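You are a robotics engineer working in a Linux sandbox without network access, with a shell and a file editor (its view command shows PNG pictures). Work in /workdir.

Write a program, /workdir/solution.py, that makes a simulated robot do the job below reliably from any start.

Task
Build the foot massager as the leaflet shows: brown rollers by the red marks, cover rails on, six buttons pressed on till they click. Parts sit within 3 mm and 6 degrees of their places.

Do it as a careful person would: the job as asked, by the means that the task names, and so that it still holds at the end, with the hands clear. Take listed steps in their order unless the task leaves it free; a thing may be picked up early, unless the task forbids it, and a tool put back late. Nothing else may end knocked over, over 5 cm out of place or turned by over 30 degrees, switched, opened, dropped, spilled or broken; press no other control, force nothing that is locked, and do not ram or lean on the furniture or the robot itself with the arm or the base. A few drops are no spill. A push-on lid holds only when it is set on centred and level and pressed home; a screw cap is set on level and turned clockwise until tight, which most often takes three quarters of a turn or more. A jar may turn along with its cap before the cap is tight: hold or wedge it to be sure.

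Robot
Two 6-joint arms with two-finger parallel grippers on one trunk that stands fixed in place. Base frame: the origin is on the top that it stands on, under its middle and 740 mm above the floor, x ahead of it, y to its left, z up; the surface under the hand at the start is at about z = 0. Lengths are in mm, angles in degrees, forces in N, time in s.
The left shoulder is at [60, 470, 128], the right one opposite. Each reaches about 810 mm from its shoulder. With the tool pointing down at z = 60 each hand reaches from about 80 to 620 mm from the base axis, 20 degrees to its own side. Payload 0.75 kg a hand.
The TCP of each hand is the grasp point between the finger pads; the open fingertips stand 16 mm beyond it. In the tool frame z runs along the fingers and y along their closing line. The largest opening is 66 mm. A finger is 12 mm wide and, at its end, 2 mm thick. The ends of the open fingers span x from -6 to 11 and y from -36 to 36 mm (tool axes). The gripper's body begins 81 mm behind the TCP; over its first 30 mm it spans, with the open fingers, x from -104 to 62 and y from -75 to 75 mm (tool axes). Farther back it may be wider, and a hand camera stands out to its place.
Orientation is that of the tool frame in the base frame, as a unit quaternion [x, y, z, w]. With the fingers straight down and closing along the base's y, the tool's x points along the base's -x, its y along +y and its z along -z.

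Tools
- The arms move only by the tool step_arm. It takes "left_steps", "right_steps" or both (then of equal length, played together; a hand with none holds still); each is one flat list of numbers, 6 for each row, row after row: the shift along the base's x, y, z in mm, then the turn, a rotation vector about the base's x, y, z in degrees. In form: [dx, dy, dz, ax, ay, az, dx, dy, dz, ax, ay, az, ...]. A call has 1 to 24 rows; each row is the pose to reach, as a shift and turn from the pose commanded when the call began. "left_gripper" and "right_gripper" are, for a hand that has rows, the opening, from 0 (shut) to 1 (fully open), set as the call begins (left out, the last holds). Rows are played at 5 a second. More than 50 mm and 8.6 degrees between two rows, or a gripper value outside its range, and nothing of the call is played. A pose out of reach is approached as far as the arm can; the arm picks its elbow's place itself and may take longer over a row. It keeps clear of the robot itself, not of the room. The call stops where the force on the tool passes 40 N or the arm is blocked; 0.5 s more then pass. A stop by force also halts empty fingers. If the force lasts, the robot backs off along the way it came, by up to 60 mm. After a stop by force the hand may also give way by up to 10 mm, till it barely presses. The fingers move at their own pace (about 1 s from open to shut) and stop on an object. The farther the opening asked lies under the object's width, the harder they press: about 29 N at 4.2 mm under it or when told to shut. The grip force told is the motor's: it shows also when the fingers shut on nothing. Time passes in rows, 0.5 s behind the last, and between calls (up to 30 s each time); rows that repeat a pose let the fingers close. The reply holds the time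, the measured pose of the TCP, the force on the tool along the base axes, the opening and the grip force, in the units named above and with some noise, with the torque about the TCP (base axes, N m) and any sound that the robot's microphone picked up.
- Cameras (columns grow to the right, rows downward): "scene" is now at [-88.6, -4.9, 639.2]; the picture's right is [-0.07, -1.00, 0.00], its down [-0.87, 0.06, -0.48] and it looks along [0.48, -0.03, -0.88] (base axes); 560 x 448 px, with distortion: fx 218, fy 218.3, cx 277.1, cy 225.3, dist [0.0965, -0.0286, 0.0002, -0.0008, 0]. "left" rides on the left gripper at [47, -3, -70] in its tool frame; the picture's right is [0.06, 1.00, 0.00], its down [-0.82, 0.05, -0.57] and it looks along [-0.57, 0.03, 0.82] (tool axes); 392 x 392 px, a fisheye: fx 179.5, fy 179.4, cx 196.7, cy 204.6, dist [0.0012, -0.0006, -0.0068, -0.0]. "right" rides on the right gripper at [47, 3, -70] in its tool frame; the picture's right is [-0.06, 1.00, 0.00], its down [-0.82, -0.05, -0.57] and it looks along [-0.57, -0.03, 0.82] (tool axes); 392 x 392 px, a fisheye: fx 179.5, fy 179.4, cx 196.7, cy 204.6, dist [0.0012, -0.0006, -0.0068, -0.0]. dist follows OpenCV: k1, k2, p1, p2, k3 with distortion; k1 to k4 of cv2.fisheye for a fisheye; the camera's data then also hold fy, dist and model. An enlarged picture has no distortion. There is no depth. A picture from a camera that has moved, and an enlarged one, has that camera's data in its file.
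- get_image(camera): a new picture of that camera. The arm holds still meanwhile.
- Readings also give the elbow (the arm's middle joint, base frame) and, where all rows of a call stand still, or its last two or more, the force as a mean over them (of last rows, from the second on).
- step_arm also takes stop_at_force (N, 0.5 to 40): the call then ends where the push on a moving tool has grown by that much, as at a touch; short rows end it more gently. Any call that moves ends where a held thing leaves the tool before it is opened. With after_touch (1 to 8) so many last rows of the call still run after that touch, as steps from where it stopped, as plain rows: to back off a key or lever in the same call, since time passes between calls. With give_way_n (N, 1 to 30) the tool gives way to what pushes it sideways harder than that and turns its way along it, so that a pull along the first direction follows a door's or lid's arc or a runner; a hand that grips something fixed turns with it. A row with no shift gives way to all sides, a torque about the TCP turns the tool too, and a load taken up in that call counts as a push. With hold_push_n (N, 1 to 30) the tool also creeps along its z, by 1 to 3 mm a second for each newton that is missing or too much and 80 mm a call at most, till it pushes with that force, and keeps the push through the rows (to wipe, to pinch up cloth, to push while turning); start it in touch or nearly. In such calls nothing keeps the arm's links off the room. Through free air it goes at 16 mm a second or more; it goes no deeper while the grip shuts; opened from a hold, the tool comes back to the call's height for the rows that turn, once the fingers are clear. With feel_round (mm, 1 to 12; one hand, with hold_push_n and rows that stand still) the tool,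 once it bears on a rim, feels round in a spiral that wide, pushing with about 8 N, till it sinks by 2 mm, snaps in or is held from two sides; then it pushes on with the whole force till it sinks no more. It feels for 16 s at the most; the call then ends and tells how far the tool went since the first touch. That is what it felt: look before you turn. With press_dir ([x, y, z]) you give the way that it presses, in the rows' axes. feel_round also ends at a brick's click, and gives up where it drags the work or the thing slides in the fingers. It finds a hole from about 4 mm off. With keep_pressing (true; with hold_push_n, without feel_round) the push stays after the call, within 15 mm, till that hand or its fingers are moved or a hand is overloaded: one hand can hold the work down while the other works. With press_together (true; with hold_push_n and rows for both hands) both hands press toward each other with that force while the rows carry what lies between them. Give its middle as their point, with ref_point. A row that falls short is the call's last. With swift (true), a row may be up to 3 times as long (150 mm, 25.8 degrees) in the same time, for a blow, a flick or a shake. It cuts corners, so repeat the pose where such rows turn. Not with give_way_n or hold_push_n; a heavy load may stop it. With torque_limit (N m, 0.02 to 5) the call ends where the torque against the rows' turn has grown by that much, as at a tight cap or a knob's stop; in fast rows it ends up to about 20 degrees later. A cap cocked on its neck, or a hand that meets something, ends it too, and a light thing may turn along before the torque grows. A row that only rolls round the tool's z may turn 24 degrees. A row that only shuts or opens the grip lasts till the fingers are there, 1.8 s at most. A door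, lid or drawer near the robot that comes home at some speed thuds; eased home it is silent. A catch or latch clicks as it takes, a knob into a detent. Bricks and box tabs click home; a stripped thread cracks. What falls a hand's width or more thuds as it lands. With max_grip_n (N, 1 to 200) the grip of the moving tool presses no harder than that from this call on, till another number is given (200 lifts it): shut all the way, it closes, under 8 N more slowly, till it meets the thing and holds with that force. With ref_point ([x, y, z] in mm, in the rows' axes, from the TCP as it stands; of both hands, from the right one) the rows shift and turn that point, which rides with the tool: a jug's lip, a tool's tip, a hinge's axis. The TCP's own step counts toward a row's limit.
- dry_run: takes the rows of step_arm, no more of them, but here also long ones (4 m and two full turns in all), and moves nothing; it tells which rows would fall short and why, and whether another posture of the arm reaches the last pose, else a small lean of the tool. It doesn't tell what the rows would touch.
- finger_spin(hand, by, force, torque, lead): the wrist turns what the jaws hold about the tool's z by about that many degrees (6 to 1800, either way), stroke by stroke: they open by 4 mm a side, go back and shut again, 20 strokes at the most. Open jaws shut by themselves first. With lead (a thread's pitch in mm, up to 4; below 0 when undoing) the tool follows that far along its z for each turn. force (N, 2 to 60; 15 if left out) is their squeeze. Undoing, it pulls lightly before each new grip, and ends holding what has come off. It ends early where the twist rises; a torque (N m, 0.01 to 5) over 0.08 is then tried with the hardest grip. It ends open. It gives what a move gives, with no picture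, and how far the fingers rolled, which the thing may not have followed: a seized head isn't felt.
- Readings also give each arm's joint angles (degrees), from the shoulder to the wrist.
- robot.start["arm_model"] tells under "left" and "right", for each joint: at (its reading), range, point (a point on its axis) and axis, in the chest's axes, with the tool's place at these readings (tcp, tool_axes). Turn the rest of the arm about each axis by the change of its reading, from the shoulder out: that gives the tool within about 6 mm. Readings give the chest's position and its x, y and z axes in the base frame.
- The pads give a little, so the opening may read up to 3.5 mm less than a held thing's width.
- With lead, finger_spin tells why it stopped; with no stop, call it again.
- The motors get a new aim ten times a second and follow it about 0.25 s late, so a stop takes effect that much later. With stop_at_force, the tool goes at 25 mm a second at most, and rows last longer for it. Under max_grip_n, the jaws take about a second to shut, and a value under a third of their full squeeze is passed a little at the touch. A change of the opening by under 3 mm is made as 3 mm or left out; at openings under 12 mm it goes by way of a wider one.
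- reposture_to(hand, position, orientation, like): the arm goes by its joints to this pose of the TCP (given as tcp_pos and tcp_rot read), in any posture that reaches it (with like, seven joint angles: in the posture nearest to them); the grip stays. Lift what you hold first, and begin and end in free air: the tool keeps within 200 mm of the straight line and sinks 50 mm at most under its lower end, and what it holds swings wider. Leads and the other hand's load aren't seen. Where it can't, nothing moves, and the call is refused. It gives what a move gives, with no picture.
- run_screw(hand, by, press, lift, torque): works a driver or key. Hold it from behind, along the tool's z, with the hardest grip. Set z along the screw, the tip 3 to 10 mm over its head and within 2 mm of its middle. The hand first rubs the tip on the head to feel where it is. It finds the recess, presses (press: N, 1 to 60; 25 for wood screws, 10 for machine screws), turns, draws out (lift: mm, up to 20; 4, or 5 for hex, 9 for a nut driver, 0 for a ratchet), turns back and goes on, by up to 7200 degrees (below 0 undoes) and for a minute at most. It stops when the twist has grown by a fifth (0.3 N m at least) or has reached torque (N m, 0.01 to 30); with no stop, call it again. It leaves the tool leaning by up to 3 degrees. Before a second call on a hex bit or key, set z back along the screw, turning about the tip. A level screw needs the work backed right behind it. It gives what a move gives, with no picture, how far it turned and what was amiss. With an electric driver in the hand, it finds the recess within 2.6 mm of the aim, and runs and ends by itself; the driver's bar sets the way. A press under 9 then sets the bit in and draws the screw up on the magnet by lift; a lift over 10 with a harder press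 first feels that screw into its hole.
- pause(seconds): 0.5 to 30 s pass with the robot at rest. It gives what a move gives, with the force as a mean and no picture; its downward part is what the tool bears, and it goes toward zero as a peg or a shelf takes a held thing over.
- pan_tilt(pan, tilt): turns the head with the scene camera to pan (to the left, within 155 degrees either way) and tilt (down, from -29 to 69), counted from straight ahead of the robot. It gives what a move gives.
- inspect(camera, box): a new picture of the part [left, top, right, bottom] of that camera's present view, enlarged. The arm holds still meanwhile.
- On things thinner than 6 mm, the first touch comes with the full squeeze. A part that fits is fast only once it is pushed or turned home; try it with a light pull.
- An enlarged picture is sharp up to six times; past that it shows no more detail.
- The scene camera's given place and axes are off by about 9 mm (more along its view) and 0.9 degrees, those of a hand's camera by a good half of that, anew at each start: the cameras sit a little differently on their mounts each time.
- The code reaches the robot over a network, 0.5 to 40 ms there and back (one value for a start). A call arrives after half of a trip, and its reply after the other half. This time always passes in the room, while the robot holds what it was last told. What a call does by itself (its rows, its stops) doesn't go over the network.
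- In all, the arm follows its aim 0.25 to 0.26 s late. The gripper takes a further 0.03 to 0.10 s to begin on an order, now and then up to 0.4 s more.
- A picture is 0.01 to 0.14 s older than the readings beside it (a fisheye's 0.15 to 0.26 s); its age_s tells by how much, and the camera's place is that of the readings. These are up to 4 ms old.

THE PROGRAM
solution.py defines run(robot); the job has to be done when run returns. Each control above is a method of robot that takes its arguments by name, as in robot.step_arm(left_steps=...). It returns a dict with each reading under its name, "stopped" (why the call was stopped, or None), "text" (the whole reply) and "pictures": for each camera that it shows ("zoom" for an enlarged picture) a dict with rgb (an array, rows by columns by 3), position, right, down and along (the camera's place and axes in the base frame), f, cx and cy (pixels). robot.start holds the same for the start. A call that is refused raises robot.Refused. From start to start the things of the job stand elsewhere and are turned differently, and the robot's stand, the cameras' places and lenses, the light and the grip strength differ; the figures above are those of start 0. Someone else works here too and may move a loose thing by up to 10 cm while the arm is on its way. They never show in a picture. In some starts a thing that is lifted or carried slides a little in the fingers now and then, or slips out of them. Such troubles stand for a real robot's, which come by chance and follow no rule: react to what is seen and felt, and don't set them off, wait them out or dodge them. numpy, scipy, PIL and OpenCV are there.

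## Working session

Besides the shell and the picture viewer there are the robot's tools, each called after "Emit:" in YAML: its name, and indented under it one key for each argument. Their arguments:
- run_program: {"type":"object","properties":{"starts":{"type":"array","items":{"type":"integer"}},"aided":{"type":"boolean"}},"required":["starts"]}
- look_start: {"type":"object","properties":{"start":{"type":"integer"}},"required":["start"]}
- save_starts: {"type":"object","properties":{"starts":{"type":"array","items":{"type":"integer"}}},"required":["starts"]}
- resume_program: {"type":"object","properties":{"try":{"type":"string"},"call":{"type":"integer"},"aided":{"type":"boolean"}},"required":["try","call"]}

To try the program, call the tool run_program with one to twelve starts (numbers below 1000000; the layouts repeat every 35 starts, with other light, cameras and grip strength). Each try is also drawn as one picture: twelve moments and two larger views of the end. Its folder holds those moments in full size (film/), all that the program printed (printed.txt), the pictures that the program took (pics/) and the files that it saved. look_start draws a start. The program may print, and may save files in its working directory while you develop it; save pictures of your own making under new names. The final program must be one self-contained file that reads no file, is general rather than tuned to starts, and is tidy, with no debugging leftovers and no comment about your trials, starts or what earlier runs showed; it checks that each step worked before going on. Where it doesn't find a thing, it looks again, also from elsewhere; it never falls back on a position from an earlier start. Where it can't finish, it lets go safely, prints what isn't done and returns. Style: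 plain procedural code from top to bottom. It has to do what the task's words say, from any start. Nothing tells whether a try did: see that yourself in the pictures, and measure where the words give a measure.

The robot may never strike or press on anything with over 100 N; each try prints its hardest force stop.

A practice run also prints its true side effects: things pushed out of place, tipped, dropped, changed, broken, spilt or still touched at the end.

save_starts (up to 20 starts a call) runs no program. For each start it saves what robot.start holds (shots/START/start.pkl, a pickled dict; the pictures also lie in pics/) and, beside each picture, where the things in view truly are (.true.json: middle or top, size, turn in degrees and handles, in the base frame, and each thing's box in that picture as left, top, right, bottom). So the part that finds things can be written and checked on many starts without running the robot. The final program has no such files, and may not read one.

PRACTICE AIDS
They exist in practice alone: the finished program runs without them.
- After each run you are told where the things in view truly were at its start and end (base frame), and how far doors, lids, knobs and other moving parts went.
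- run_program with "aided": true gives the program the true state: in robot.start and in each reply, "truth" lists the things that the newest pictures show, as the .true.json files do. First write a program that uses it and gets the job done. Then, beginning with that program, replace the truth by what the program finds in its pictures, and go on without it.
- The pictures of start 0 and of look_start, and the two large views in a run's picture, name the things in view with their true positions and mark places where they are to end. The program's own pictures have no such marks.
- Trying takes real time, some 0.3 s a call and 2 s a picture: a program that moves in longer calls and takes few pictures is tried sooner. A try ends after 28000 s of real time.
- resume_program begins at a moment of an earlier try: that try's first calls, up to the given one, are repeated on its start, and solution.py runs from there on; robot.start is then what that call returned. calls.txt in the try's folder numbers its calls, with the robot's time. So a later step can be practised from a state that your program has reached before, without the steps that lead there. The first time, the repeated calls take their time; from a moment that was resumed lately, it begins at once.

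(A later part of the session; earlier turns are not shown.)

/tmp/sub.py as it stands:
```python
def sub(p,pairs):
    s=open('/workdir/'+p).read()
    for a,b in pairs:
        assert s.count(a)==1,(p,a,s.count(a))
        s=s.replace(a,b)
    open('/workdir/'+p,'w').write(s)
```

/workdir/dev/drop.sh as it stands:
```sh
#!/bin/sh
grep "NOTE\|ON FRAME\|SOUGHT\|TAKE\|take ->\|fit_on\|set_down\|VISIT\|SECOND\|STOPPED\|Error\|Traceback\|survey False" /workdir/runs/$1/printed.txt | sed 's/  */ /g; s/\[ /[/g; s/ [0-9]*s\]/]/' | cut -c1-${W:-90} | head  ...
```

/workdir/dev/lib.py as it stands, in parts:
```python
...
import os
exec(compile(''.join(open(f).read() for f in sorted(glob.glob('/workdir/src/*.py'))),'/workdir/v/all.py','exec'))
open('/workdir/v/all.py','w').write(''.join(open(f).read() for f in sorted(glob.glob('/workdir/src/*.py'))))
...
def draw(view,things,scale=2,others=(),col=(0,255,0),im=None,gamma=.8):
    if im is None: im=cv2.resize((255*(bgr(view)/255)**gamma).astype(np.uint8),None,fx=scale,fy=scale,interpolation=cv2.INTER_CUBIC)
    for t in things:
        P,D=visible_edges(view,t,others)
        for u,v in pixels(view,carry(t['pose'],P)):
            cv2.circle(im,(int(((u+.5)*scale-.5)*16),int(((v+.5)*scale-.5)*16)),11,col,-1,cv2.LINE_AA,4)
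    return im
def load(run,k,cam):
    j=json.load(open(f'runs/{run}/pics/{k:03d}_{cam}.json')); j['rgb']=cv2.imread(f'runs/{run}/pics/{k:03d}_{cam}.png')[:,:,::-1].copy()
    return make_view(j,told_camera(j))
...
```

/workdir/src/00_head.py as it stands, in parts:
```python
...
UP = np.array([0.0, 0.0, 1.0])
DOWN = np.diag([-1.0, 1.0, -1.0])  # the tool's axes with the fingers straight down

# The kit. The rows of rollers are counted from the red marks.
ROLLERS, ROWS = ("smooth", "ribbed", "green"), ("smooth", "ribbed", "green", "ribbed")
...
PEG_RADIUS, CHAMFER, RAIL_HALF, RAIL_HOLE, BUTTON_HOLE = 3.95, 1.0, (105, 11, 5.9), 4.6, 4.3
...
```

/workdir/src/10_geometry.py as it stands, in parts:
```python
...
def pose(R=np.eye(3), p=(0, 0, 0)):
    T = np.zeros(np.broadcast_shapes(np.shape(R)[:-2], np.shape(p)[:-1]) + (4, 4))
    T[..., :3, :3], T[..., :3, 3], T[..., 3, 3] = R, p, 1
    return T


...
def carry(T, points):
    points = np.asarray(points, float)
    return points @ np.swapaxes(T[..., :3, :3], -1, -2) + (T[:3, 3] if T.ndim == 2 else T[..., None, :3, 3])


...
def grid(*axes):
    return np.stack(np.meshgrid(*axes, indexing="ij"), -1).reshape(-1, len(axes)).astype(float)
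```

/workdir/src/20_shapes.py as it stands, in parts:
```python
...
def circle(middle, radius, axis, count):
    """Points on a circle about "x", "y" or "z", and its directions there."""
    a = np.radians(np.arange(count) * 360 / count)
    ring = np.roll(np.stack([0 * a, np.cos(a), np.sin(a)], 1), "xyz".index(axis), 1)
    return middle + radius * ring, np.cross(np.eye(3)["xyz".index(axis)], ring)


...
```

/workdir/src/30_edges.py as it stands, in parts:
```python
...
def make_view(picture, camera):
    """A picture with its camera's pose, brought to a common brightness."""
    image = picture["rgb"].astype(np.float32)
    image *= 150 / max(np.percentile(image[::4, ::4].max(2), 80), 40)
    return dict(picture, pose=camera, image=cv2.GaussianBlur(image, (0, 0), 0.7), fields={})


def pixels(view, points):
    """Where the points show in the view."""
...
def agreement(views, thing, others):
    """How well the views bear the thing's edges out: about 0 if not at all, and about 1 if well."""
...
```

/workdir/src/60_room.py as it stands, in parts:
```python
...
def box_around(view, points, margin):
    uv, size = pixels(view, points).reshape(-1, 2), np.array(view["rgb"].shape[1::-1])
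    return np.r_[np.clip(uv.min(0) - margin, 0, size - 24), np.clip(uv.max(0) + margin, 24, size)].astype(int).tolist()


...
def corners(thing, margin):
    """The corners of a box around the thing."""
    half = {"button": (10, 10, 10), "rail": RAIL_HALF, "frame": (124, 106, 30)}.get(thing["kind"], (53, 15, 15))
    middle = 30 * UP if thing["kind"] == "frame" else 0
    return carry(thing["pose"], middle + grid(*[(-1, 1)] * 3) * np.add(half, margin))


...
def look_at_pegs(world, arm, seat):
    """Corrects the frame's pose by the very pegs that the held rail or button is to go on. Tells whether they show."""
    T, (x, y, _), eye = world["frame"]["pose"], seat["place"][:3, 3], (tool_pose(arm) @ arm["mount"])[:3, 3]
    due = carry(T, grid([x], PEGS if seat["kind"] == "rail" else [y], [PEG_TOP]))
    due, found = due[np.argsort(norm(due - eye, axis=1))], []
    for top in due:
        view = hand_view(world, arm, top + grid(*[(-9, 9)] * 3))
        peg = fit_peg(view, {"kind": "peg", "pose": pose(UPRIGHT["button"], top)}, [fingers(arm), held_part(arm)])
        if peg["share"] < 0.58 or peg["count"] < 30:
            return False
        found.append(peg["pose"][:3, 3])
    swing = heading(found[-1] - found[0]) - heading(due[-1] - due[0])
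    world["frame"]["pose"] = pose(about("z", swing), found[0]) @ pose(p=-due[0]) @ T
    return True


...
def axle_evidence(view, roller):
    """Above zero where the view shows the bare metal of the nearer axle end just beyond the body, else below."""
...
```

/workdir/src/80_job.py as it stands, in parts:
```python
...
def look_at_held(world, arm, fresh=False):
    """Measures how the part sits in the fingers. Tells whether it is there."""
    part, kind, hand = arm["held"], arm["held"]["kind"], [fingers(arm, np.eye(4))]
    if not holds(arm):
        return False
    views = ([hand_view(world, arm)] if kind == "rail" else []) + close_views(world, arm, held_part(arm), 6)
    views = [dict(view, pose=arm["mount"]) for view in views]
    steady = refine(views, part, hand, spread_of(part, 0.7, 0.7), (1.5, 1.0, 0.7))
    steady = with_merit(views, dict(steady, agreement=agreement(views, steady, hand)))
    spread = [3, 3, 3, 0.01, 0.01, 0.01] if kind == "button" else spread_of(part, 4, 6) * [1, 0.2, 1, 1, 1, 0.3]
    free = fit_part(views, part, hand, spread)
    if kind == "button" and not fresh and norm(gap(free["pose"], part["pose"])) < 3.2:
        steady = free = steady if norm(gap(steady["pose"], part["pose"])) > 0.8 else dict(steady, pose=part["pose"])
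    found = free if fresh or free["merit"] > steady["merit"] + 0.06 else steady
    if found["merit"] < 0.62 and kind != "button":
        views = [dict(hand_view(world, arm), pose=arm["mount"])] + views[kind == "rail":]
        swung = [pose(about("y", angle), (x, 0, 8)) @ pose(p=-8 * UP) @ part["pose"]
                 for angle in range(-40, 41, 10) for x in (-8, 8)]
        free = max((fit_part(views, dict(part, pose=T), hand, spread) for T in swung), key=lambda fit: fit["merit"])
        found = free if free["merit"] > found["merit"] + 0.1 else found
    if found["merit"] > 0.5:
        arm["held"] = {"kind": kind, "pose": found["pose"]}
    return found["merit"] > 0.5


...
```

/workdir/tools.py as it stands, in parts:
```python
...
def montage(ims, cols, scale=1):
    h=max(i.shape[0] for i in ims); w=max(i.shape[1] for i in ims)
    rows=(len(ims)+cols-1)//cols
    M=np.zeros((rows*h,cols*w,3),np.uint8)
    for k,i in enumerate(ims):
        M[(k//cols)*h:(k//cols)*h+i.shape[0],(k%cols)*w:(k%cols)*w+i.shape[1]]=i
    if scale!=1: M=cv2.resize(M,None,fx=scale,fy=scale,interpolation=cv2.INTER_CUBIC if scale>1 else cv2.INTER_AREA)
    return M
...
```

View /workdir/runs/038_start162/film.png

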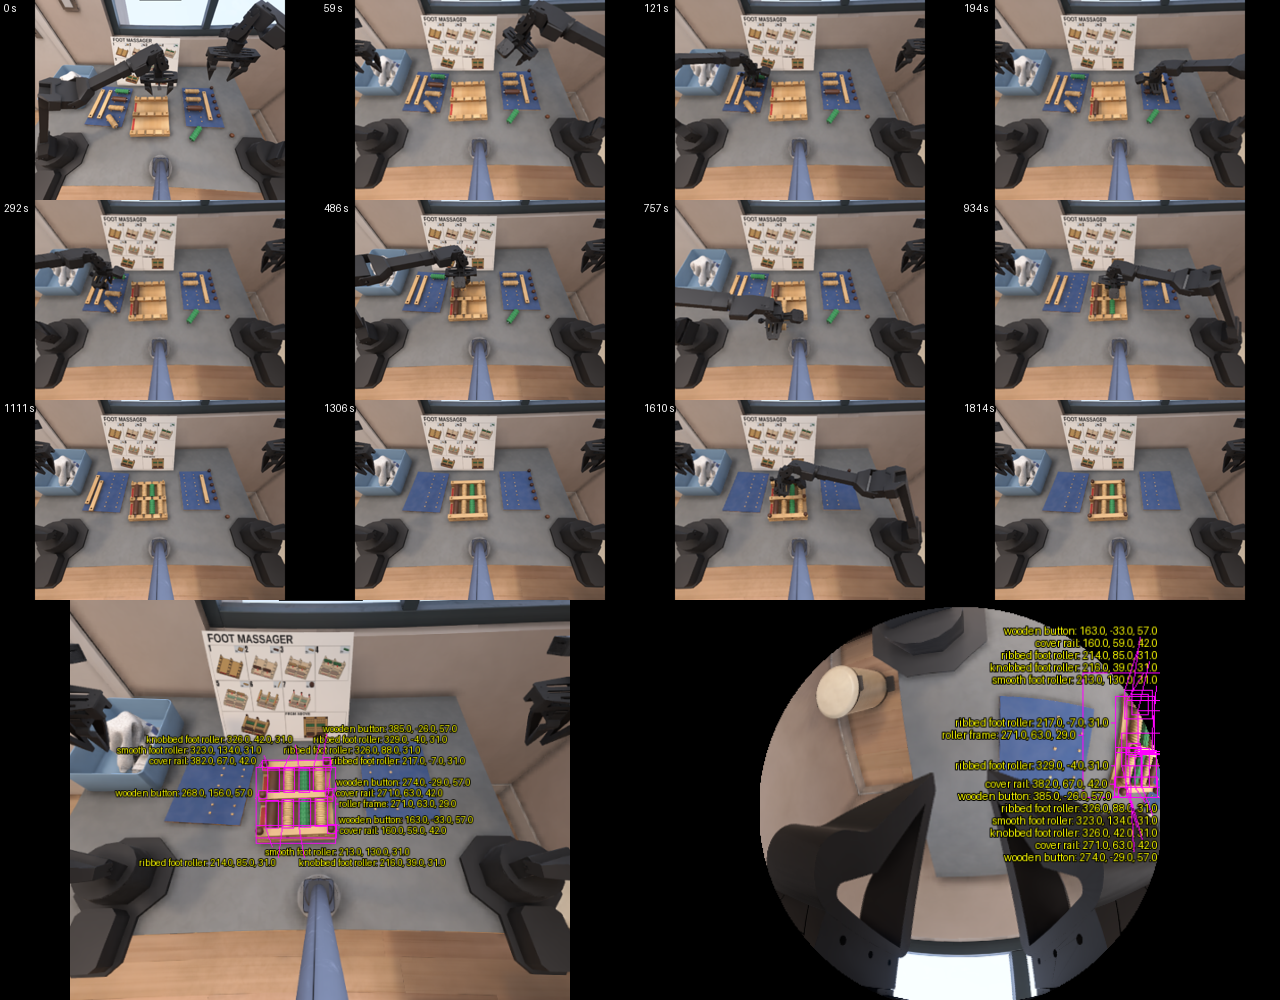

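```bash
cd /workdir && awk -F'[][ ]' '$2>=219 && $2<=226 || $2>=366 && $2<=372' runs/038_start162/printed.txt | sed 's/  */ /g' | cut -c1-140 | head -50; cat dev/m.py
```

```text
[219 394s] settle True [ 0.06 0.95 0.09 -0.31 0.07 0.03]
[222 399s] f093_ribbed (3.9 0.5 4.3|180 90) moved [ 0.95 0.51 0.22 -0. 0.05 -0.09] agr 1.03
[222 399s] held True (3.9 0.5 4.3|180 90) open 29.4
[222 399s] take -> ('left', 'direct', 'cost 0.2', 'tilt 0', 'open', 29.4)
[225 404s] f094_ribbed (7.5 0.7 -9.6|-180 78) moved [ 3.66 0.22 -13.94 -0.29 12.27 0.39] agr 0.31
[226 404s] f095_ribbed (-6.7 0.5 16.0|180 145) moved [ -4.06 0.02 8.36 0.22 -15.15 -0.04] agr 0.33
[226 404s] f096_ribbed (5.3 1.5 9.1|-173 141) moved [ -8.06 1.02 1.42 -3.28 -11.66 3.44] agr 0.40
[226 404s] f097_ribbed (4.6 0.5 9.9|-171 137) moved [ 7.44 -0.04 3.17 -2.87 -17.32 5.27] agr 0.39
[226 404s] f098_ribbed (17.9 0.6 1.5|178 132) moved [ 4.69 0.11 -5.24 0.54 -11.67 -1.29] agr 0.32
[226 404s] f099_ribbed (10.5 0.2 5.3|179 86) moved [13.58 -0.32 -0.51 0.7 23.7 -0.87] agr 0.38
[226 404s] f100_ribbed (10.1 -0.5 1.6|-179 106) moved [-2.77 -1.05 -4.25 -0.41 4.28 1.14] agr 0.41
[226 404s] f101_ribbed (8.5 -1.6 -3.3|180 80) moved [12.02 -2.14 -8.37 -0. 20. -0.39] agr 0.40
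[226 404s] f102_ribbed (10.8 0.3 1.5|180 107) moved [-1.69 -0.23 -3.48 0.09 -7.51 -0.2 ] agr 0.40
[226 404s] f103_ribbed (-10.3 1.1 13.4|179 93) moved [-6.16 0.62 9.1 0.02 -3.26 -0.99] agr 0.37
[226 404s] f104_ribbed (8.1 0.6 -6.4|-180 76) moved [ -3.77 0.09 -10.72 0.15 13.56 0.1 ] agr 0.46
[226 404s] f105_ribbed (-10.6 0.3 6.0|180 87) moved [-5.8 -0.16 2.28 -0.12 -7.15 -0.19] agr 0.37
[226 404s] f106_ribbed (9.7 0.8 0.2|180 78) moved [-1.51 0.26 -3.49 0.02 2.39 -0.13] agr 0.45
[226 404s] f107_ribbed (-10.7 0.3 1.2|-180 80) moved [-5.09 -0.22 -2. 0.02 -9.81 0.41] agr 0.32
[226 404s] f108_ribbed (11.4 0.1 8.4|180 77) moved [ 1.08 -0.41 5.2 0.06 -7.38 -0.04] agr 0.44
[226 404s] f109_ribbed (-9.3 1.7 8.6|178 64) moved [-2.76 1.15 5.72 -1.01 -4.2 -1.71] agr 0.28
[226 404s] f110_ribbed (10.7 0.3 8.5|-180 59) moved [ 1.18 -0.25 5.66 0.08 0.49 0.15] agr 0.36
[226 404s] f111_ribbed (-9.3 1.7 8.6|178 64) moved [ -1.9 1.15 5.89 -1.11 -14.27 -1.53] agr 0.27
[226 404s] f112_ribbed (10.0 -0.8 5.6|-179 61) moved [ 1.37 -1.26 2.87 0.69 -10.85 0.74] agr 0.34
[226 404s] held False (3.9 0.5 4.3|180 90) open 29.4
[226 404s] line_up -> None
[226 404s] fit_on -> False
[366 754s] f228_ribbed (3.0 0.5 4.6|-180 90) moved [-0.33 0.45 -0.33 0. -0.42 0.04] agr 0.82
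[366 754s] held True (3.0 0.5 4.6|-180 90) open 29.4
[366 754s] take -> ('left', 'direct', 'cost 0.1', 'tilt 1', 'open', 29.4)
[369 761s] f229_ribbed (-1.4 0.9 9.2|-180 89) moved [-4.4 0.47 4.64 -0.01 1.35 0.14] agr 0.42
[370 761s] f230_ribbed (10.0 0.2 3.6|-180 150) moved [ 13.47 -0.26 -3.74 -0.16 -19.19 0.08] agr 0.31
[370 761s] f231_ribbed (7.9 1.0 6.1|-176 140) moved [-4.57 0.58 -1.28 -1.6 -9.99 1.58] agr 0.38
[370 761s] f232_ribbed (-2.8 -1.5 7.3|-179 106) moved [ 0.93 -1.95 0.76 -0.68 14.64 0.87] agr 0.38
[370 761s] f233_ribbed (18.0 0.4 0.2|179 132) moved [ 5.73 -0.05 -6.34 0.15 -11.39 -0.47] agr 0.32
[370 761s] f234_ribbed (-3.3 -0.3 1.5|-178 95) moved [ 0.72 -0.77 -4.33 -0.84 15.21 1.88] agr 0.37
[370 761s] f235_ribbed (9.7 0.3 1.5|180 109) moved [-2.34 -0.18 -4.39 0.15 1.07 -0.46] agr 0.42
[370 761s] f236_ribbed (7.3 -0.5 -7.4|-178 80) moved [ 11.69 -0.94 -12.57 -0.59 20.75 2.36] agr 0.41
[370 761s] f237_ribbed (10.1 0.3 1.4|179 110) moved [-1.5 -0.13 -3.74 0.18 -9.94 -0.74] agr 0.42
[370 761s] f238_ribbed (-11.1 0.2 6.2|179 91) moved [-6.12 -0.23 1.56 -0.01 -0.58 -0.65] agr 0.40
[370 761s] f239_ribbed (8.6 0.8 0.4|180 78) moved [-2.4 0.37 -4.17 0.1 12.37 -0.16] agr 0.44
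[370 761s] f240_ribbed (-11.4 0.3 6.0|180 88) moved [-5.83 -0.13 1.89 -0.07 -7.25 -0.31] agr 0.37
[370 761s] f241_ribbed (8.6 0.8 0.8|180 78) moved [-1.76 0.31 -3.34 -0.01 2.79 -0.22] agr 0.45
[370 761s] f242_ribbed (-11.9 0.4 0.9|-180 81) moved [ -5.58 -0.04 -2.89 -0.07 -10.61 0.18] agr 0.33
[370 761s] f243_ribbed (8.6 0.8 0.4|180 78) moved [-1.07 0.37 -3.33 -0.06 -7.58 -0.16] agr 0.45
[370 761s] f244_ribbed (-11.8 0.5 9.6|176 68) moved [-4.73 0.09 6.01 -1.63 -7.35 -3.1 ] agr 0.28
[370 761s] f245_ribbed (8.3 0.4 5.4|180 63) moved [-0.64 -0.09 1.82 0.01 -2.47 -0.05] agr 0.34
[370 761s] f246_ribbed (-11.3 0.8 5.5|-180 67) moved [ -3.41 0.34 2.08 0.04 -16.65 -0.06] agr 0.24
[370 761s] f247_ribbed (8.7 0.6 5.9|-179 61) moved [ 0.55 0.2 2.46 0.69 -10.35 0.7 ] agr 0.33
[370 761s] held True (-1.4 0.9 9.2|-180 89) open 29.4
[372 761s] f248_frame (278.4 63.3 0.2|-179 90) moved [-2.23 2.74 0.24 0.06 -0.17 -0.15] agr 0.71 sh 0.79
import sys,cv2,glob,numpy as np
sys.path.insert(0,'/workdir')
run=sys.argv[1]; out=[]
H=int(sys.argv[2])
for a in sys.argv[3:]:
    rng=range(int(a.split('-')[0]),int(a.split('-')[-1])+1)
    for n in rng:
        f=glob.glob('/workdir/runs/%s/f%03d_*.jpg'%(run,n))
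        if not f: continue
        im=cv2.imread(f[0]); im=cv2.resize(im,None,fx=H/len(im),fy=H/len(im),interpolation=cv2.INTER_AREA)
        cv2.putText(im,str(n),(4,16),0,.55,(0,255,255),2); out.append(im)
rows=[[]]
for im in out:
    if sum(i.shape[1] for i in rows[-1])+im.shape[1]>1600 and rows[-1]: rows.append([])
    rows[-1].append(im)
rows=[np.concatenate(r,1) for r in rows]; W=max(r.shape[1] for r in rows)
cv2.imwrite('/workdir/v/a.png',np.concatenate([np.pad(r,((0,0),(0,W-r.shape[1]),(0,0))) for r in rows]))
```

```bash
cd /workdir && python3 - <<'E'
import sys; sys.path.insert(0,'dev')
from lib import *
run='038_start162'
rec,W=pickle.load(open(f'runs/{run}/log.pkl','rb'))
R={int(n[1:4]):r for r in rec for n in [r[0]]}
ims=[]
for k,T in ((93,93),(94,93),(229,228)):
    n,views,args,others,thing=R[k]
    v=make_view(views[-1],views[-1]['pose'])
    t=R[T][4]
    print(k,agreement([v],t,others),axle_evidence(v,t), v['rgb'].shape)
    ims+=[cv2.resize(draw(v,[],1.5),(520,420)),cv2.resize(draw(v,[t],1.5,others,(255,0,0)),(520,420))]
cv2.imwrite('v/a.png',montage(ims[::2]+ims[1::2],3))
E
```

```text
93 1.0263032613986298 1.0 (392, 392, 3)
94 0.36948424585058653 1.0 (392, 392, 3)
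229 0.3330057235158518 1.0 (392, 392, 3)
```

View /workdir/v/a.png

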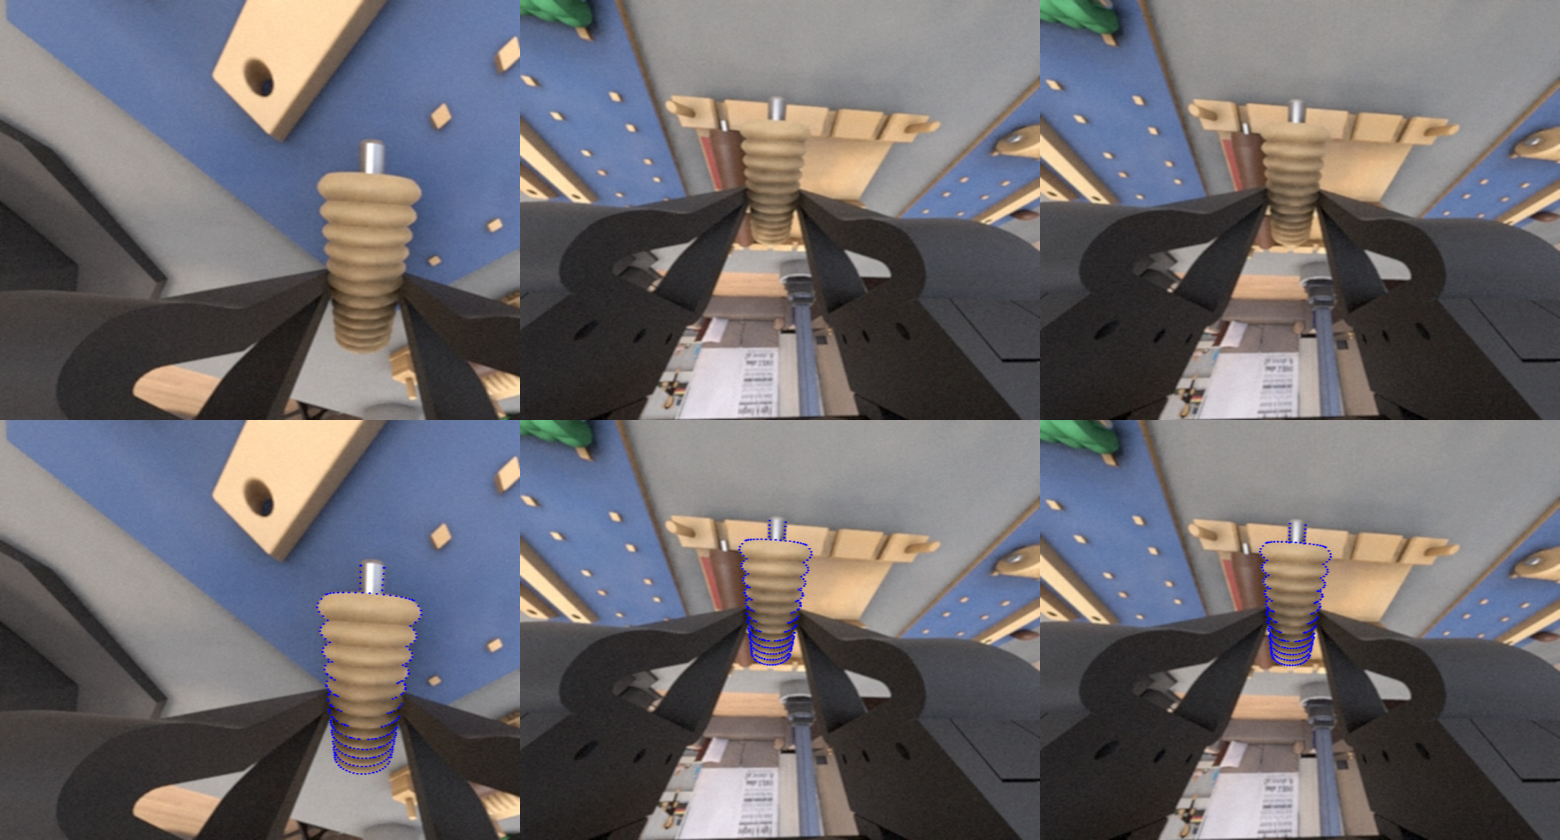

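```bash
cd /workdir && python3 - <<'E'
import sys; sys.path.insert(0,'dev')
from lib import *
import collections
for run in ['038_start162','038_start161','037_start163']:
    rec,W=pickle.load(open(f'runs/{run}/log.pkl','rb'))
    out=[]
    for n,views,args,others,thing in rec:
        if thing['kind'] in ROLLERS and norm(thing['pose'][:3,3])<40 and len(views)==1:
            v=views[0]; a=W['arms'][0] if v['pose'][1,3]<0 else W['arms'][1]
            lens=dict(a['lens'],pose=a['mount'])
            out.append((n[1:4],thing['kind'][:2],int(v['f']),box_around(lens,corners(args[0],6),4),round(float(thing['agreement']),2)))
    print(run); 
    for o in out[:14]: print(o)
E
```

```text
038_start162
('026', 'sm', 91, [103, 30, 263, 295], 1.0)
('027', 'sm', 91, [107, 33, 264, 292], 1.21)
('029', 'sm', 91, [105, 32, 263, 294], 1.09)
('031', 'sm', 91, [105, 32, 263, 294], 0.94)
('035', 'sm', 164, [103, 32, 263, 295], 1.17)
('036', 'sm', 162, [101, 32, 264, 297], 1.27)
('039', 'sm', 132, [105, 32, 262, 294], 1.2)
('040', 'sm', 91, [102, 29, 261, 293], 1.13)
('042', 'sm', 91, [102, 30, 265, 292], 1.07)
('044', 'sm', 91, [103, 30, 264, 292], 0.79)
('048', 'ri', 91, [103, 32, 263, 296], 0.81)
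('049', 'ri', 91, [105, 32, 267, 295], 0.54)
('051', 'ri', 91, [104, 31, 266, 295], 0.48)
('071', 'ri', 91, [104, 31, 266, 295], 0.48)
038_start161
('026', 'sm', 139, [134, 26, 301, 299], 0.97)
('027', 'sm', 138, [133, 25, 303, 300], 1.02)
('029', 'sm', 138, [133, 26, 300, 300], 1.03)
('031', 'sm', 139, [134, 26, 299, 300], 0.85)
('035', 'sm', 220, [115, 58, 261, 293], 1.03)
('036', 'sm', 225, [115, 60, 263, 292], 0.87)
('038', 'sm', 224, [115, 60, 265, 293], 0.72)
('040', 'sm', 224, [116, 59, 264, 292], 0.85)
('050', 'ri', 138, [133, 24, 302, 300], 0.9)
('051', 'ri', 138, [133, 25, 302, 300], 0.66)
('053', 'ri', 138, [132, 25, 301, 300], 0.63)
('055', 'ri', 138, [132, 25, 301, 300], 0.65)
('059', 'ri', 226, [116, 61, 261, 293], 0.98)
('060', 'ri', 224, [116, 60, 263, 293], 0.68)
037_start163
('026', 'sm', 143, [102, 30, 260, 292], 1.2)
('027', 'sm', 142, [102, 30, 261, 293], 1.21)
('029', 'sm', 164, [103, 31, 263, 293], 1.06)
('031', 'sm', 164, [104, 31, 262, 293], 0.88)
('035', 'sm', 178, [146, 39, 270, 310], 1.23)
('036', 'sm', 178, [145, 39, 270, 310], 1.03)
('038', 'sm', 178, [145, 39, 270, 310], 0.87)
('040', 'sm', 178, [146, 39, 271, 310], 0.73)
('044', 'ri', 179, [133, 38, 287, 293], 0.87)
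('045', 'ri', 187, [131, 41, 287, 289], 0.68)
('047', 'ri', 184, [132, 40, 286, 292], 0.7)
('049', 'ri', 184, [133, 40, 285, 293], 0.62)
('053', 'ri', 177, [140, 37, 278, 302], 1.01)
('054', 'ri', 178, [139, 37, 280, 298], 0.55)
```

```bash
cd /workdir && python3 - <<'E'
import sys; sys.path.insert(0,'dev')
from lib import *
for run in ['038_start162','038_start161']:
    rec,W=pickle.load(open(f'runs/{run}/log.pkl','rb'))
    print(run,[(a['lens']['f'],a['lens']['cx'],a['lens']['cy'],a['lens']['dist']) for a in W['arms']])
    c=0
    for n,views,args,others,thing in rec:
        if thing['kind'] in ROLLERS and norm(thing['pose'][:3,3])<40 and len(views)==1 and (c:=c+1)<17 and c%2:
            v=views[0]; a=min(W['arms'],key=lambda a:norm(a['mount']-v['pose']))
            lens=dict(a['lens'],pose=a['mount'])
            b=box_around(lens,corners(args[0],6),4)
            q=np.array([[b[0],b[1]],[b[2],b[1]],[b[0],b[3]],[b[2],b[3]]])-[lens['cx'],lens['cy']]
            r=norm(q,axis=1); xy=q/r[:,None]*np.tan(r/lens['f'])[:,None]
            print(n[1:4],a['hand'][0],int(v['f']),b,'x %.2f %.2f y %.2f %.2f'%(xy[:,0].min(),xy[:,0].max(),xy[:,1].min(),xy[:,1].max()),'| got x %.2f %.2f y %.2f %.2f'%(-v['cx']/v['f'],(392-v['cx'])/v['f'],-v['cy']/v['f'],(392-v['cy'])/v['f']))
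E
```

```text
038_start162 [(179.5, 196.7, 204.6, array([ 0.  , -0.  , -0.01, -0.  ])), (179.5, 196.7, 204.6, array([ 0.  , -0.  , -0.01, -0.  ]))]
026 l 91 [110, 20, 276, 296] x -0.92 0.81 y -1.95 0.61 | got x -2.14 2.15 y -2.14 2.15
029 l 91 [112, 22, 276, 295] x -0.87 0.80 y -1.88 0.60 | got x -2.14 2.15 y -2.14 2.15
035 r 164 [103, 32, 263, 295] x -0.92 0.60 y -1.70 0.62 | got x -1.36 1.02 y -1.76 0.62
039 l 132 [112, 23, 275, 295] x -0.87 0.78 y -1.85 0.60 | got x -2.14 0.81 y -2.14 0.81
042 l 91 [109, 20, 278, 293] x -0.93 0.84 y -1.96 0.59 | got x -2.14 2.15 y -2.14 2.15
048 l 91 [110, 22, 277, 297] x -0.90 0.81 y -1.90 0.62 | got x -2.14 2.15 y -2.14 2.15
051 l 91 [111, 20, 279, 297] x -0.90 0.85 y -1.94 0.62 | got x -2.14 2.15 y -2.14 2.15
093 l 132 [110, 23, 276, 296] x -0.89 0.79 y -1.87 0.61 | got x -2.14 0.83 y -2.14 0.83
038_start161 [(179.5, 196.7, 204.6, array([ 0.  , -0.  , -0.01, -0.  ])), (179.5, 196.7, 204.6, array([ 0.  , -0.  , -0.01, -0.  ]))]
026 l 139 [134, 26, 301, 299] x -0.58 1.13 y -1.94 0.67 | got x -0.67 2.15 y -2.14 0.67
029 l 138 [133, 26, 300, 300] x -0.59 1.12 y -1.93 0.68 | got x -0.68 2.15 y -2.14 0.68
035 r 220 [115, 58, 261, 293] x -0.66 0.50 y -1.18 0.58 | got x -0.97 0.81 y -1.19 0.58
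038 r 224 [115, 60, 265, 293] x -0.65 0.53 y -1.16 0.58 | got x -0.94 0.81 y -1.16 0.58
050 l 138 [133, 24, 302, 300] x -0.60 1.17 y -2.01 0.68 | got x -0.68 2.15 y -2.14 0.68
053 l 138 [132, 25, 301, 300] x -0.61 1.14 y -1.97 0.68 | got x -0.68 2.15 y -2.14 0.68
059 r 226 [116, 61, 261, 293] x -0.64 0.49 y -1.14 0.58 | got x -0.94 0.79 y -1.15 0.58
062 r 226 [116, 61, 263, 293] x -0.64 0.51 y -1.14 0.58 | got x -0.93 0.80 y -1.15 0.58
```

```bash
cd /workdir && export OMP_NUM_THREADS=1 && cat > dev/z1.py <<'E'
import sys; sys.path.insert(0,'dev')
from lib import *
import collections
D=collections.defaultdict(list); S=collections.Counter()
for run in sorted(r for r in os.listdir('runs') if r[:3] in sys.argv[1:]):
    rec,W=pickle.load(open(f'runs/{run}/log.pkl','rb'))
    for n,views,args,others,thing in rec:
        held=norm(thing['pose'][:3,3])<70
        for v in views:
            if v.get('model') not in('fisheye','radial') and v['rgb'].shape[0]==392:
                sat=max(v['cx'],392-v['cx'],v['cy'],392-v['cy'])/v['f']>2.13
                S[thing['kind'],held,sat]+=1
        if thing['kind'] in ROLLERS and held and len(views)==1:
            f=views[0]['f']; D[thing['kind'],0 if f<110 else 1 if f<150 else 2 if f<200 else 3].append(thing['merit'])
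for k in sorted(D): print(k,len(D[k]),np.percentile(D[k],[0,5,25,50]))
for k in sorted(S):
    if k[2]: print(k,S[k],'of',S[k]+S[k[0],k[1],False])
E
python3 dev/z1.py 037 038
```

```text
('green', 0) 8 [0.71 0.78 0.91 1.07]
('green', 1) 22 [1.17 1.18 1.25 1.28]
('green', 2) 51 [1.17 1.21 1.26 1.28]
('green', 3) 49 [1.09 1.11 1.18 1.24]
('ribbed', 0) 22 [0.39 0.41 0.5  0.74]
('ribbed', 1) 47 [0.65 0.68 0.75 0.83]
('ribbed', 2) 123 [0.54 0.68 0.77 0.83]
('ribbed', 3) 95 [0.63 0.66 0.76 0.81]
('smooth', 0) 7 [0.89 0.93 1.07 1.17]
('smooth', 1) 23 [0.93 0.95 1.02 1.13]
('smooth', 2) 60 [0.75 0.85 0.98 1.07]
('smooth', 3) 40 [0.74 0.78 0.88 0.94]
('frame', np.False_, True) 37 of 681
('green', np.False_, True) 4 of 100
('green', np.True_, True) 30 of 130
('rail', np.False_, True) 3 of 198
('ribbed', np.False_, True) 1 of 231
('ribbed', np.True_, True) 231 of 503
('smooth', np.True_, True) 30 of 130
```

```bash
cd /workdir && cat > /tmp/e.py <<'E'
import sys,re; sys.path.insert(0,'/tmp')
from sub import sub
sub('src/60_room.py',[
('''    uv, size = pixels(view, points).reshape(-1, 2), np.array(view["rgb"].shape[1::-1])
    return np.r_[np.clip(uv.min(0) - margin, 0, size - 24), np.clip(uv.max(0) + margin, 24, size)].astype(int).tolist()
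''','''    """The part of the view to enlarge for these points. Its corners stay inside a fisheye's circle."""
    uv, first, last = pixels(view, points).reshape(-1, 2), np.zeros(2), np.array(view["rgb"].shape[1::-1])
    low, high, middle = uv.min(0) - margin, uv.max(0) + margin, np.array([view["cx"], view["cy"]])
    if view.get("model") == "fisheye":
        extent = np.maximum(np.maximum(middle - low, high - middle), 30)
        extent *= min(1, 1.09 * view["f"] / norm(extent))
        first, last = np.maximum(first, middle - extent), np.minimum(last, middle + extent)
    return np.r_[np.clip(low, first, last - 24), np.clip(high, first + 24, last)].astype(int).tolist()
'''),
('''    """The corners of a box around the thing."""
    half = {"button": (10, 10, 10), "rail": RAIL_HALF, "frame": (124, 106, 30)}.get(thing["kind"], (53, 15, 15))
    middle = 30 * UP if thing["kind"] == "frame" else 0
    return carry(thing["pose"], middle + grid(*[(-1, 1)] * 3) * np.add(half, margin))
''','''    """The corners of a box around the thing; of a roller, of one around its body and one around its axle."""
    halves = {"button": [(10, 10, 10)], "rail": [RAIL_HALF], "frame": [(124, 106, 30)]}
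    halves = halves.get(thing["kind"], [(46, 15, 15), (56, 4, 4)])
    middle = 30 * UP if thing["kind"] == "frame" else 0
    return carry(thing["pose"], middle + np.concatenate([BOX * np.add(half, margin) for half in halves]))
'''),
])
sub('src/00_head.py',[('''DOWN = np.diag([-1.0, 1.0, -1.0])  # the tool's axes with the fingers straight down
''','''DOWN = np.diag([-1.0, 1.0, -1.0])  # the tool's axes with the fingers straight down
BOX = np.array(list(itertools.product((-1.0, 1.0), repeat=3)))
''')])
import glob
for f in glob.glob('src/*.py'):
    s=open(f).read()
    s=s.replace('grid(*[(-1, 1)] * 3)','BOX').replace('grid(*[(-9, 9)] * 3)','9 * BOX')
    open(f,'w').write(s)
sub('src/80_job.py',[
('''    if found["merit"] > 0.5:
        arm["held"] = {"kind": kind, "pose": found["pose"]}
    return found["merit"] > 0.5
''','''    if found["merit"] < (0.4 if found is steady and kind in ROLLERS else 0.5):
        return False
    arm["held"] = {"kind": kind, "pose": found["pose"]}
    return True
''')])
E
python3 /tmp/e.py; grep -n "BOX" src/*.py | cut -c1-150; python3 - <<'E'
import sys; sys.path.insert(0,'dev')
from lib import *
rec,W=pickle.load(open('runs/038_start162/log.pkl','rb'))
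a=W['arms'][0]; lens=dict(a['lens'],pose=a['mount'])
part=dict(kind='ribbed',pose=pose(DOWN,(3.9,.5,4.3)))
print(box_around(lens,corners(part,6),4),box_around(lens,corners(part,30),4))
rng=np.random.default_rng(0); m=999; R=0
for _ in range(20000):
    p=rng.normal(size=3)*150; b=box_around(lens,p+BOX*rng.uniform(1,100),4)
    m=min(m,b[2]-b[0],b[3]-b[1]); assert min(b)>=0 and max(b)<=392,b
    R=max(R,norm(abs(np.reshape(b,(2,2))-[lens['cx'],lens['cy']]).max(0)))
print(m,R)
E
```

```text
src/00_head.py:20:BOX = np.array(list(itertools.product((-1.0, 1.0), repeat=3)))
src/20_shapes.py:149:        box = BOX * RAIL_HALF
src/60_room.py:162:    return carry(thing["pose"], middle + np.concatenate([BOX * np.add(half, margin) for half in halves]))
src/60_room.py:169:    box = BOX * np.add((10, 10, 4), margin)
src/60_room.py:207:        view = hand_view(world, arm, top + 9 * BOX)
src/70_plan.py:113:        return carry(T, BOX * RAIL_HALF)[:, 2].min()
[114, 26, 276, 289] [74, 51, 319, 337]
10 197.04225435169988
```

```bash
cd /workdir && cat > /tmp/e.py <<'E'
import sys,re; sys.path.insert(0,'/tmp')
from sub import sub
sub('src/60_room.py',[
('''    return np.r_[np.clip(low, first, last - 24), np.clip(high, first + 24, last)].astype(int).tolist()
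''','''    low = np.clip(low, first, last - 24)
    return np.r_[low, np.clip(high, low + 24, last)].astype(int).tolist()
'''),('[(46, 15, 15), (56, 4, 4)]','[(44, 15, 15), (54, 2, 2)]')])
E
python3 /tmp/e.py; python3 - <<'E'
import sys; sys.path.insert(0,'dev')
from lib import *
rec,W=pickle.load(open('runs/038_start162/log.pkl','rb'))
a=W['arms'][0]; lens=dict(a['lens'],pose=a['mount'])
part=dict(kind='ribbed',pose=pose(DOWN,(3.9,.5,4.3)))
print(box_around(lens,corners(part,6),4),box_around(lens,corners(part,30),4))
rng=np.random.default_rng(0); m=999; R=0
for _ in range(20000):
    p=rng.normal(size=3)*150; b=box_around(lens,p+BOX*rng.uniform(1,100),4)
    m=min(m,b[2]-b[0],b[3]-b[1]); assert min(b)>=0 and max(b)<=392,b
    R=max(R,norm(abs(np.reshape(b,(2,2))-[lens['cx'],lens['cy']]).max(0)))
print(m,R)
E
for r in 038_start155 038_start156 038_start157 038_start160 038_start162 037_start150; do echo == $r; grep -B7 "take -> None" runs/$r/printed.txt | sed 's/  */ /g' | cut -c1-130 | tail -7; done
```

```text
[111, 28, 276, 288] [73, 52, 319, 336]
24 197.04225435169988
== 038_start155
[380 582s] f106_ribbed (392.9 78.9 30.0|-98 90) moved [ 1.68 0.8 -0.39 0.19 -0.03 -0.07] agr 0.56
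[380 582s] f107_ribbed (378.2 -31.8 29.9|-99 89) moved [ 2.17 0.3 -0.62 -0.82 0.11 -0.75] agr 0.67
[380 582s] review 8
[380 582s] TAKE rail (353.9 -280.9 14.0|0 90)
[382 596s] f108_rail (355.0 -279.4 13.3|1 90) moved [ 1.09 1.49 -0.74 -0.02 0.19 0.56] agr 0.95
[385 600s] f109_rail (353.0 -281.1 11.9|2 92) moved [-2.01 -1.73 -1.41 0.01 1.47 0.97] agr 0.33
[385 600s] take -> None
== 038_start156
[503 712s] f132_rail (333.9 83.5 41.2|-12 90) moved [-0.42 0.26 -1.01 -0.1 -0.07 -0.17] agr 0.92
[503 712s] sits True
[503 712s] fit_on -> True
[503 712s] TAKE rail (356.4 343.6 14.0|177 90)
[506 717s] f133_rail (353.3 341.2 13.0|176 90) moved [-3.09 -2.41 -1.01 -0.43 0.17 -0.96] agr 0.95
[509 721s] f134_rail (353.8 344.5 16.2|-4 87) moved [ 0.51 3.3 3.19 -0.27 -2.72 -0.45] agr 0.21
[509 721s] take -> None
== 038_start157
[751 1086s] press True [ 0.55 0.38 -1.69] [-4.73 -8.87 7.71]
[756 1095s] fit_on -> True
[756 1095s] TAKE button (155.2 -351.3 9.0|0 0)
[765 1116s] f216_button (161.6 -350.7 9.7|-137 0) moved [ 6.41 0.61 0.69 0. -0. -0.01] agr 1.27
[765 1116s] f217_button (161.8 -350.6 9.9|0 0) moved [6.6 0.69 0.92 0. 0. 0. ] agr 1.29
[768 1122s] f218_button (158.4 -342.7 10.2|-99 0) moved [-3.32 7.87 0.3 0. -0. -0. ] agr 0.02
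[768 1122s] take -> None
== 038_start160
[758 1064s] lower [-0.6 -0.49 1.35 -0.99 -0.81 -2.19] [-3.79 -5.86 13.83] tool [-0.5 0.59]
[761 1070s] fit_on -> True
[761 1070s] TAKE button (426.7 -332.0 17.0|0 0)
[766 1080s] f206_button (429.9 -329.8 17.6|-71 0) moved [3.24 2.18 0.64 0. 0. 0. ] agr 1.41
[766 1080s] f207_button (429.7 -329.8 18.3|0 0) moved [3.08 2.13 1.28 0. 0. 0. ] agr 1.33
[769 1086s] f208_button (427.4 -335.3 18.2|-83 0) moved [-2.35 -5.44 -0.05 0. 0. 0. ] agr 0.10
[769 1086s] take -> None
== 038_start162
[571 1091s] f317_ribbed (337.4 -5.8 29.6|-179 90) moved [ 0.2 -1.29 -0.99 0. -0.17 0.01] agr 0.54
[571 1091s] f318_ribbed (225.9 -7.5 29.0|-178 90) moved [ 0.01 -0.17 -1.55 0.01 -0.33 0.11] agr 0.51
[571 1091s] review 8
[571 1091s] TAKE rail (363.9 351.1 14.0|177 90)
[573 1102s] f319_rail (358.3 350.7 15.4|176 90) moved [-5.58 -0.36 1.43 -0.36 0.27 -1.5 ] agr 0.97
[576 1106s] f320_rail (360.3 345.6 16.6|-4 87) moved [ 1.96 -5.16 1.13 -0.21 -2.89 0.28] agr 0.27
[576 1106s] take -> None
== 037_start150
[253 410s] f068_green (187.7 43.6 29.5|8 91) moved [-2.05 0.32 -1.21 -0.12 0.98 0.01] agr 1.24
[253 410s] sits True
[253 410s] fit_on -> True
[253 410s] TAKE green (100.1 -232.6 15.7|108 90)
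[258 425s] f069_green (98.9 -230.1 14.9|110 88) moved [-1.14 2.47 -0.8 2.04 0.68 2.33] agr 1.26
[261 429s] f070_green (102.8 -233.9 10.8|107 90) moved [ 3.83 -3.73 -4.06 -2.29 -0.71 -2.91] agr 0.26
[261 429s] take -> None
```

```bash
cd /workdir && N=400 dev/drop.sh 037_start163 | grep -v VISIT | cut -c1-80 | tail -42; grep -A12 "TAKE button" runs/038_start160/printed.txt | head -0; awk -F'[][ ]' '$2>=600 && $2<=690' runs/038_start160/printed.txt | grep "lower\|entered\|press\|settle\|pegs\|SOUND\|fit_on\|TAKE\|take" | grep -v "f[0-9]*_pegs" | sed 's/  */ /g' | cut -c1-120
```

```text
[583] TAKE rail (358.9 -280.9 14.0|0 90)
[597] take -> ('right', 'direct', 'cost 2.7', 'tilt 22', 'open', 20.8)
[657] fit_on -> True
[666] TAKE button (281.9 -332.0 17.0|0 0)
[679] take -> ('right', 'direct', 'cost 1.7', 'tilt 22', 'open', 19.5)
[717] fit_on -> True
[717] TAKE button (334.7 -386.7 9.0|0 0)
[735] take -> ('right', 'relay', 'cost 11.7', 'tilt 30', 'open', 19.8)
[747] set_down -> True (230.3 -100.0 10.5|-30 90)
[747] TAKE button (381.7 -332.0 17.0|0 0)
[761] take -> ('right', 'direct', 'cost 1.7', 'tilt 15', 'open', 19.6)
[794] fit_on -> True
[794] TAKE button (425.7 -384.2 9.0|0 0)
[810] take -> ('right', 'relay', 'cost 11.8', 'tilt 30', 'open', 19.6)
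[824] set_down -> True (170.4 -119.3 10.5|16 90)
[824] TAKE button (484.1 -332.0 17.0|0 0)
[840] take -> ('right', 'direct', 'cost 1.9', 'tilt 22', 'open', 19.9)
[879] fit_on -> True
[879] TAKE button (160.3 -376.6 9.0|0 0)
[899] take -> ('right', 'direct', 'cost 3.3', 'tilt 30', 'open', 19.6)
[939] fit_on -> True
[939] TAKE button (170.4 -119.3 10.5|16 90)
[956] take -> ('right', 'relay', 'cost 11.8', 'tilt 31', 'open', 19.8)
[969] set_down -> True (171.1 -119.4 10.5|119 90)
[969] TAKE button (171.1 -119.4 10.5|119 90)
[982] take -> ('right', 'relay', 'cost 11.8', 'tilt 30', 'open', 19.9)
[995] set_down -> True (170.3 -119.7 10.5|16 90)
[995] TAKE button (170.3 -119.7 10.5|16 90)
[1010] take -> ('right', 'relay', 'cost 11.8', 'tilt 30', 'open', 19.6)
[1022] set_down -> True (430.1 -420.1 10.5|121 90)
[1022] TAKE button (230.3 -100.0 10.5|-30 90)
[1036] take -> ('right', 'relay', 'cost 6.9', 'tilt 29', 'open', 19.3)
[1052] set_down -> True (90.7 219.5 9.0|0 0)
[1052] TAKE button (90.7 219.5 9.0|0 0)
[1067] take -> ('left', 'direct', 'cost 1.7', 'tilt 23', 'open', 19.3)
[1100] fit_on -> True
[1100] TAKE button (430.1 -420.1 10.5|121 90)
[1116] take -> ('right', 'relay', 'cost 7.1', 'tilt 29', 'open', 19.5)
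[1131] set_down -> True (170.2 199.3 9.0|0 0)
[1131] TAKE button (170.2 199.3 9.0|0 0)
[1146] take -> ('left', 'direct', 'cost 1.8', 'tilt 23', 'open', 19.5)
[1173] fit_on -> True
[601 847s] pegs (tool axes) [-0.33 0.69 0. ] yaw 0.00
[606 851s] pegs (tool axes) [0. 0. 0.] yaw 0.00
[611 860s] settle True [ 0.13 -0.54 0.97 -0.67 -0.3 -0.02]
[614 864s] lower [ 1.02 1.69 11.43 -0.18 -0.46 -0.89] [4.27 3.65 8.96] tool [ 1.7 -1. ]
[615 864s] entered False [ 1.02 1.69 11.43 -0.18 -0.46 -0.89]
[622 872s] pegs (tool axes) [ 0.28 0.19 -0. ] yaw 0.00
[627 876s] pegs (tool axes) [0.26 0.05 0. ] yaw 0.00
[633 886s] settle True [-0.11 0.1 1.3 -0.11 -0.44 0.31]
[642 898s] lower [-0.18 -0.7 0.99 -0.18 -1.28 0.62] [-0.04 -0.31 5.51] tool [0.19 0.7 ]
[643 901s] SOUND ['heard: snap']
[645 904s] press True [-0.04 -0.5 -0.76] [-0.36 -1.63 7.49]
[649 911s] fit_on -> True
[649 911s] TAKE button (326.8 -332.0 17.0|0 0)
[659 932s] settle True [ 0.27 0.2 0.59 0.22 -0.75 -0.18]
[662 936s] take -> ('right', 'direct', 'cost 1.8', 'tilt 22', 'open', 19.6)
[668 944s] pegs (tool axes) [-0.32 0.66 -0. ] yaw 0.00
[673 947s] pegs (tool axes) [0. 0. 0.] yaw 0.00
[679 957s] settle True [-0.52 0.14 0.81 -0.48 -0.51 -0.29]
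[684 963s] lower [ 1.04 1.61 10.09 -0.25 -0.59 -1.9 ] [ 2.88 2.81 10.46] tool [ 1.63 -1. ]
[685 963s] entered False [ 1.04 1.61 10.09 -0.25 -0.59 -1.9 ]
```

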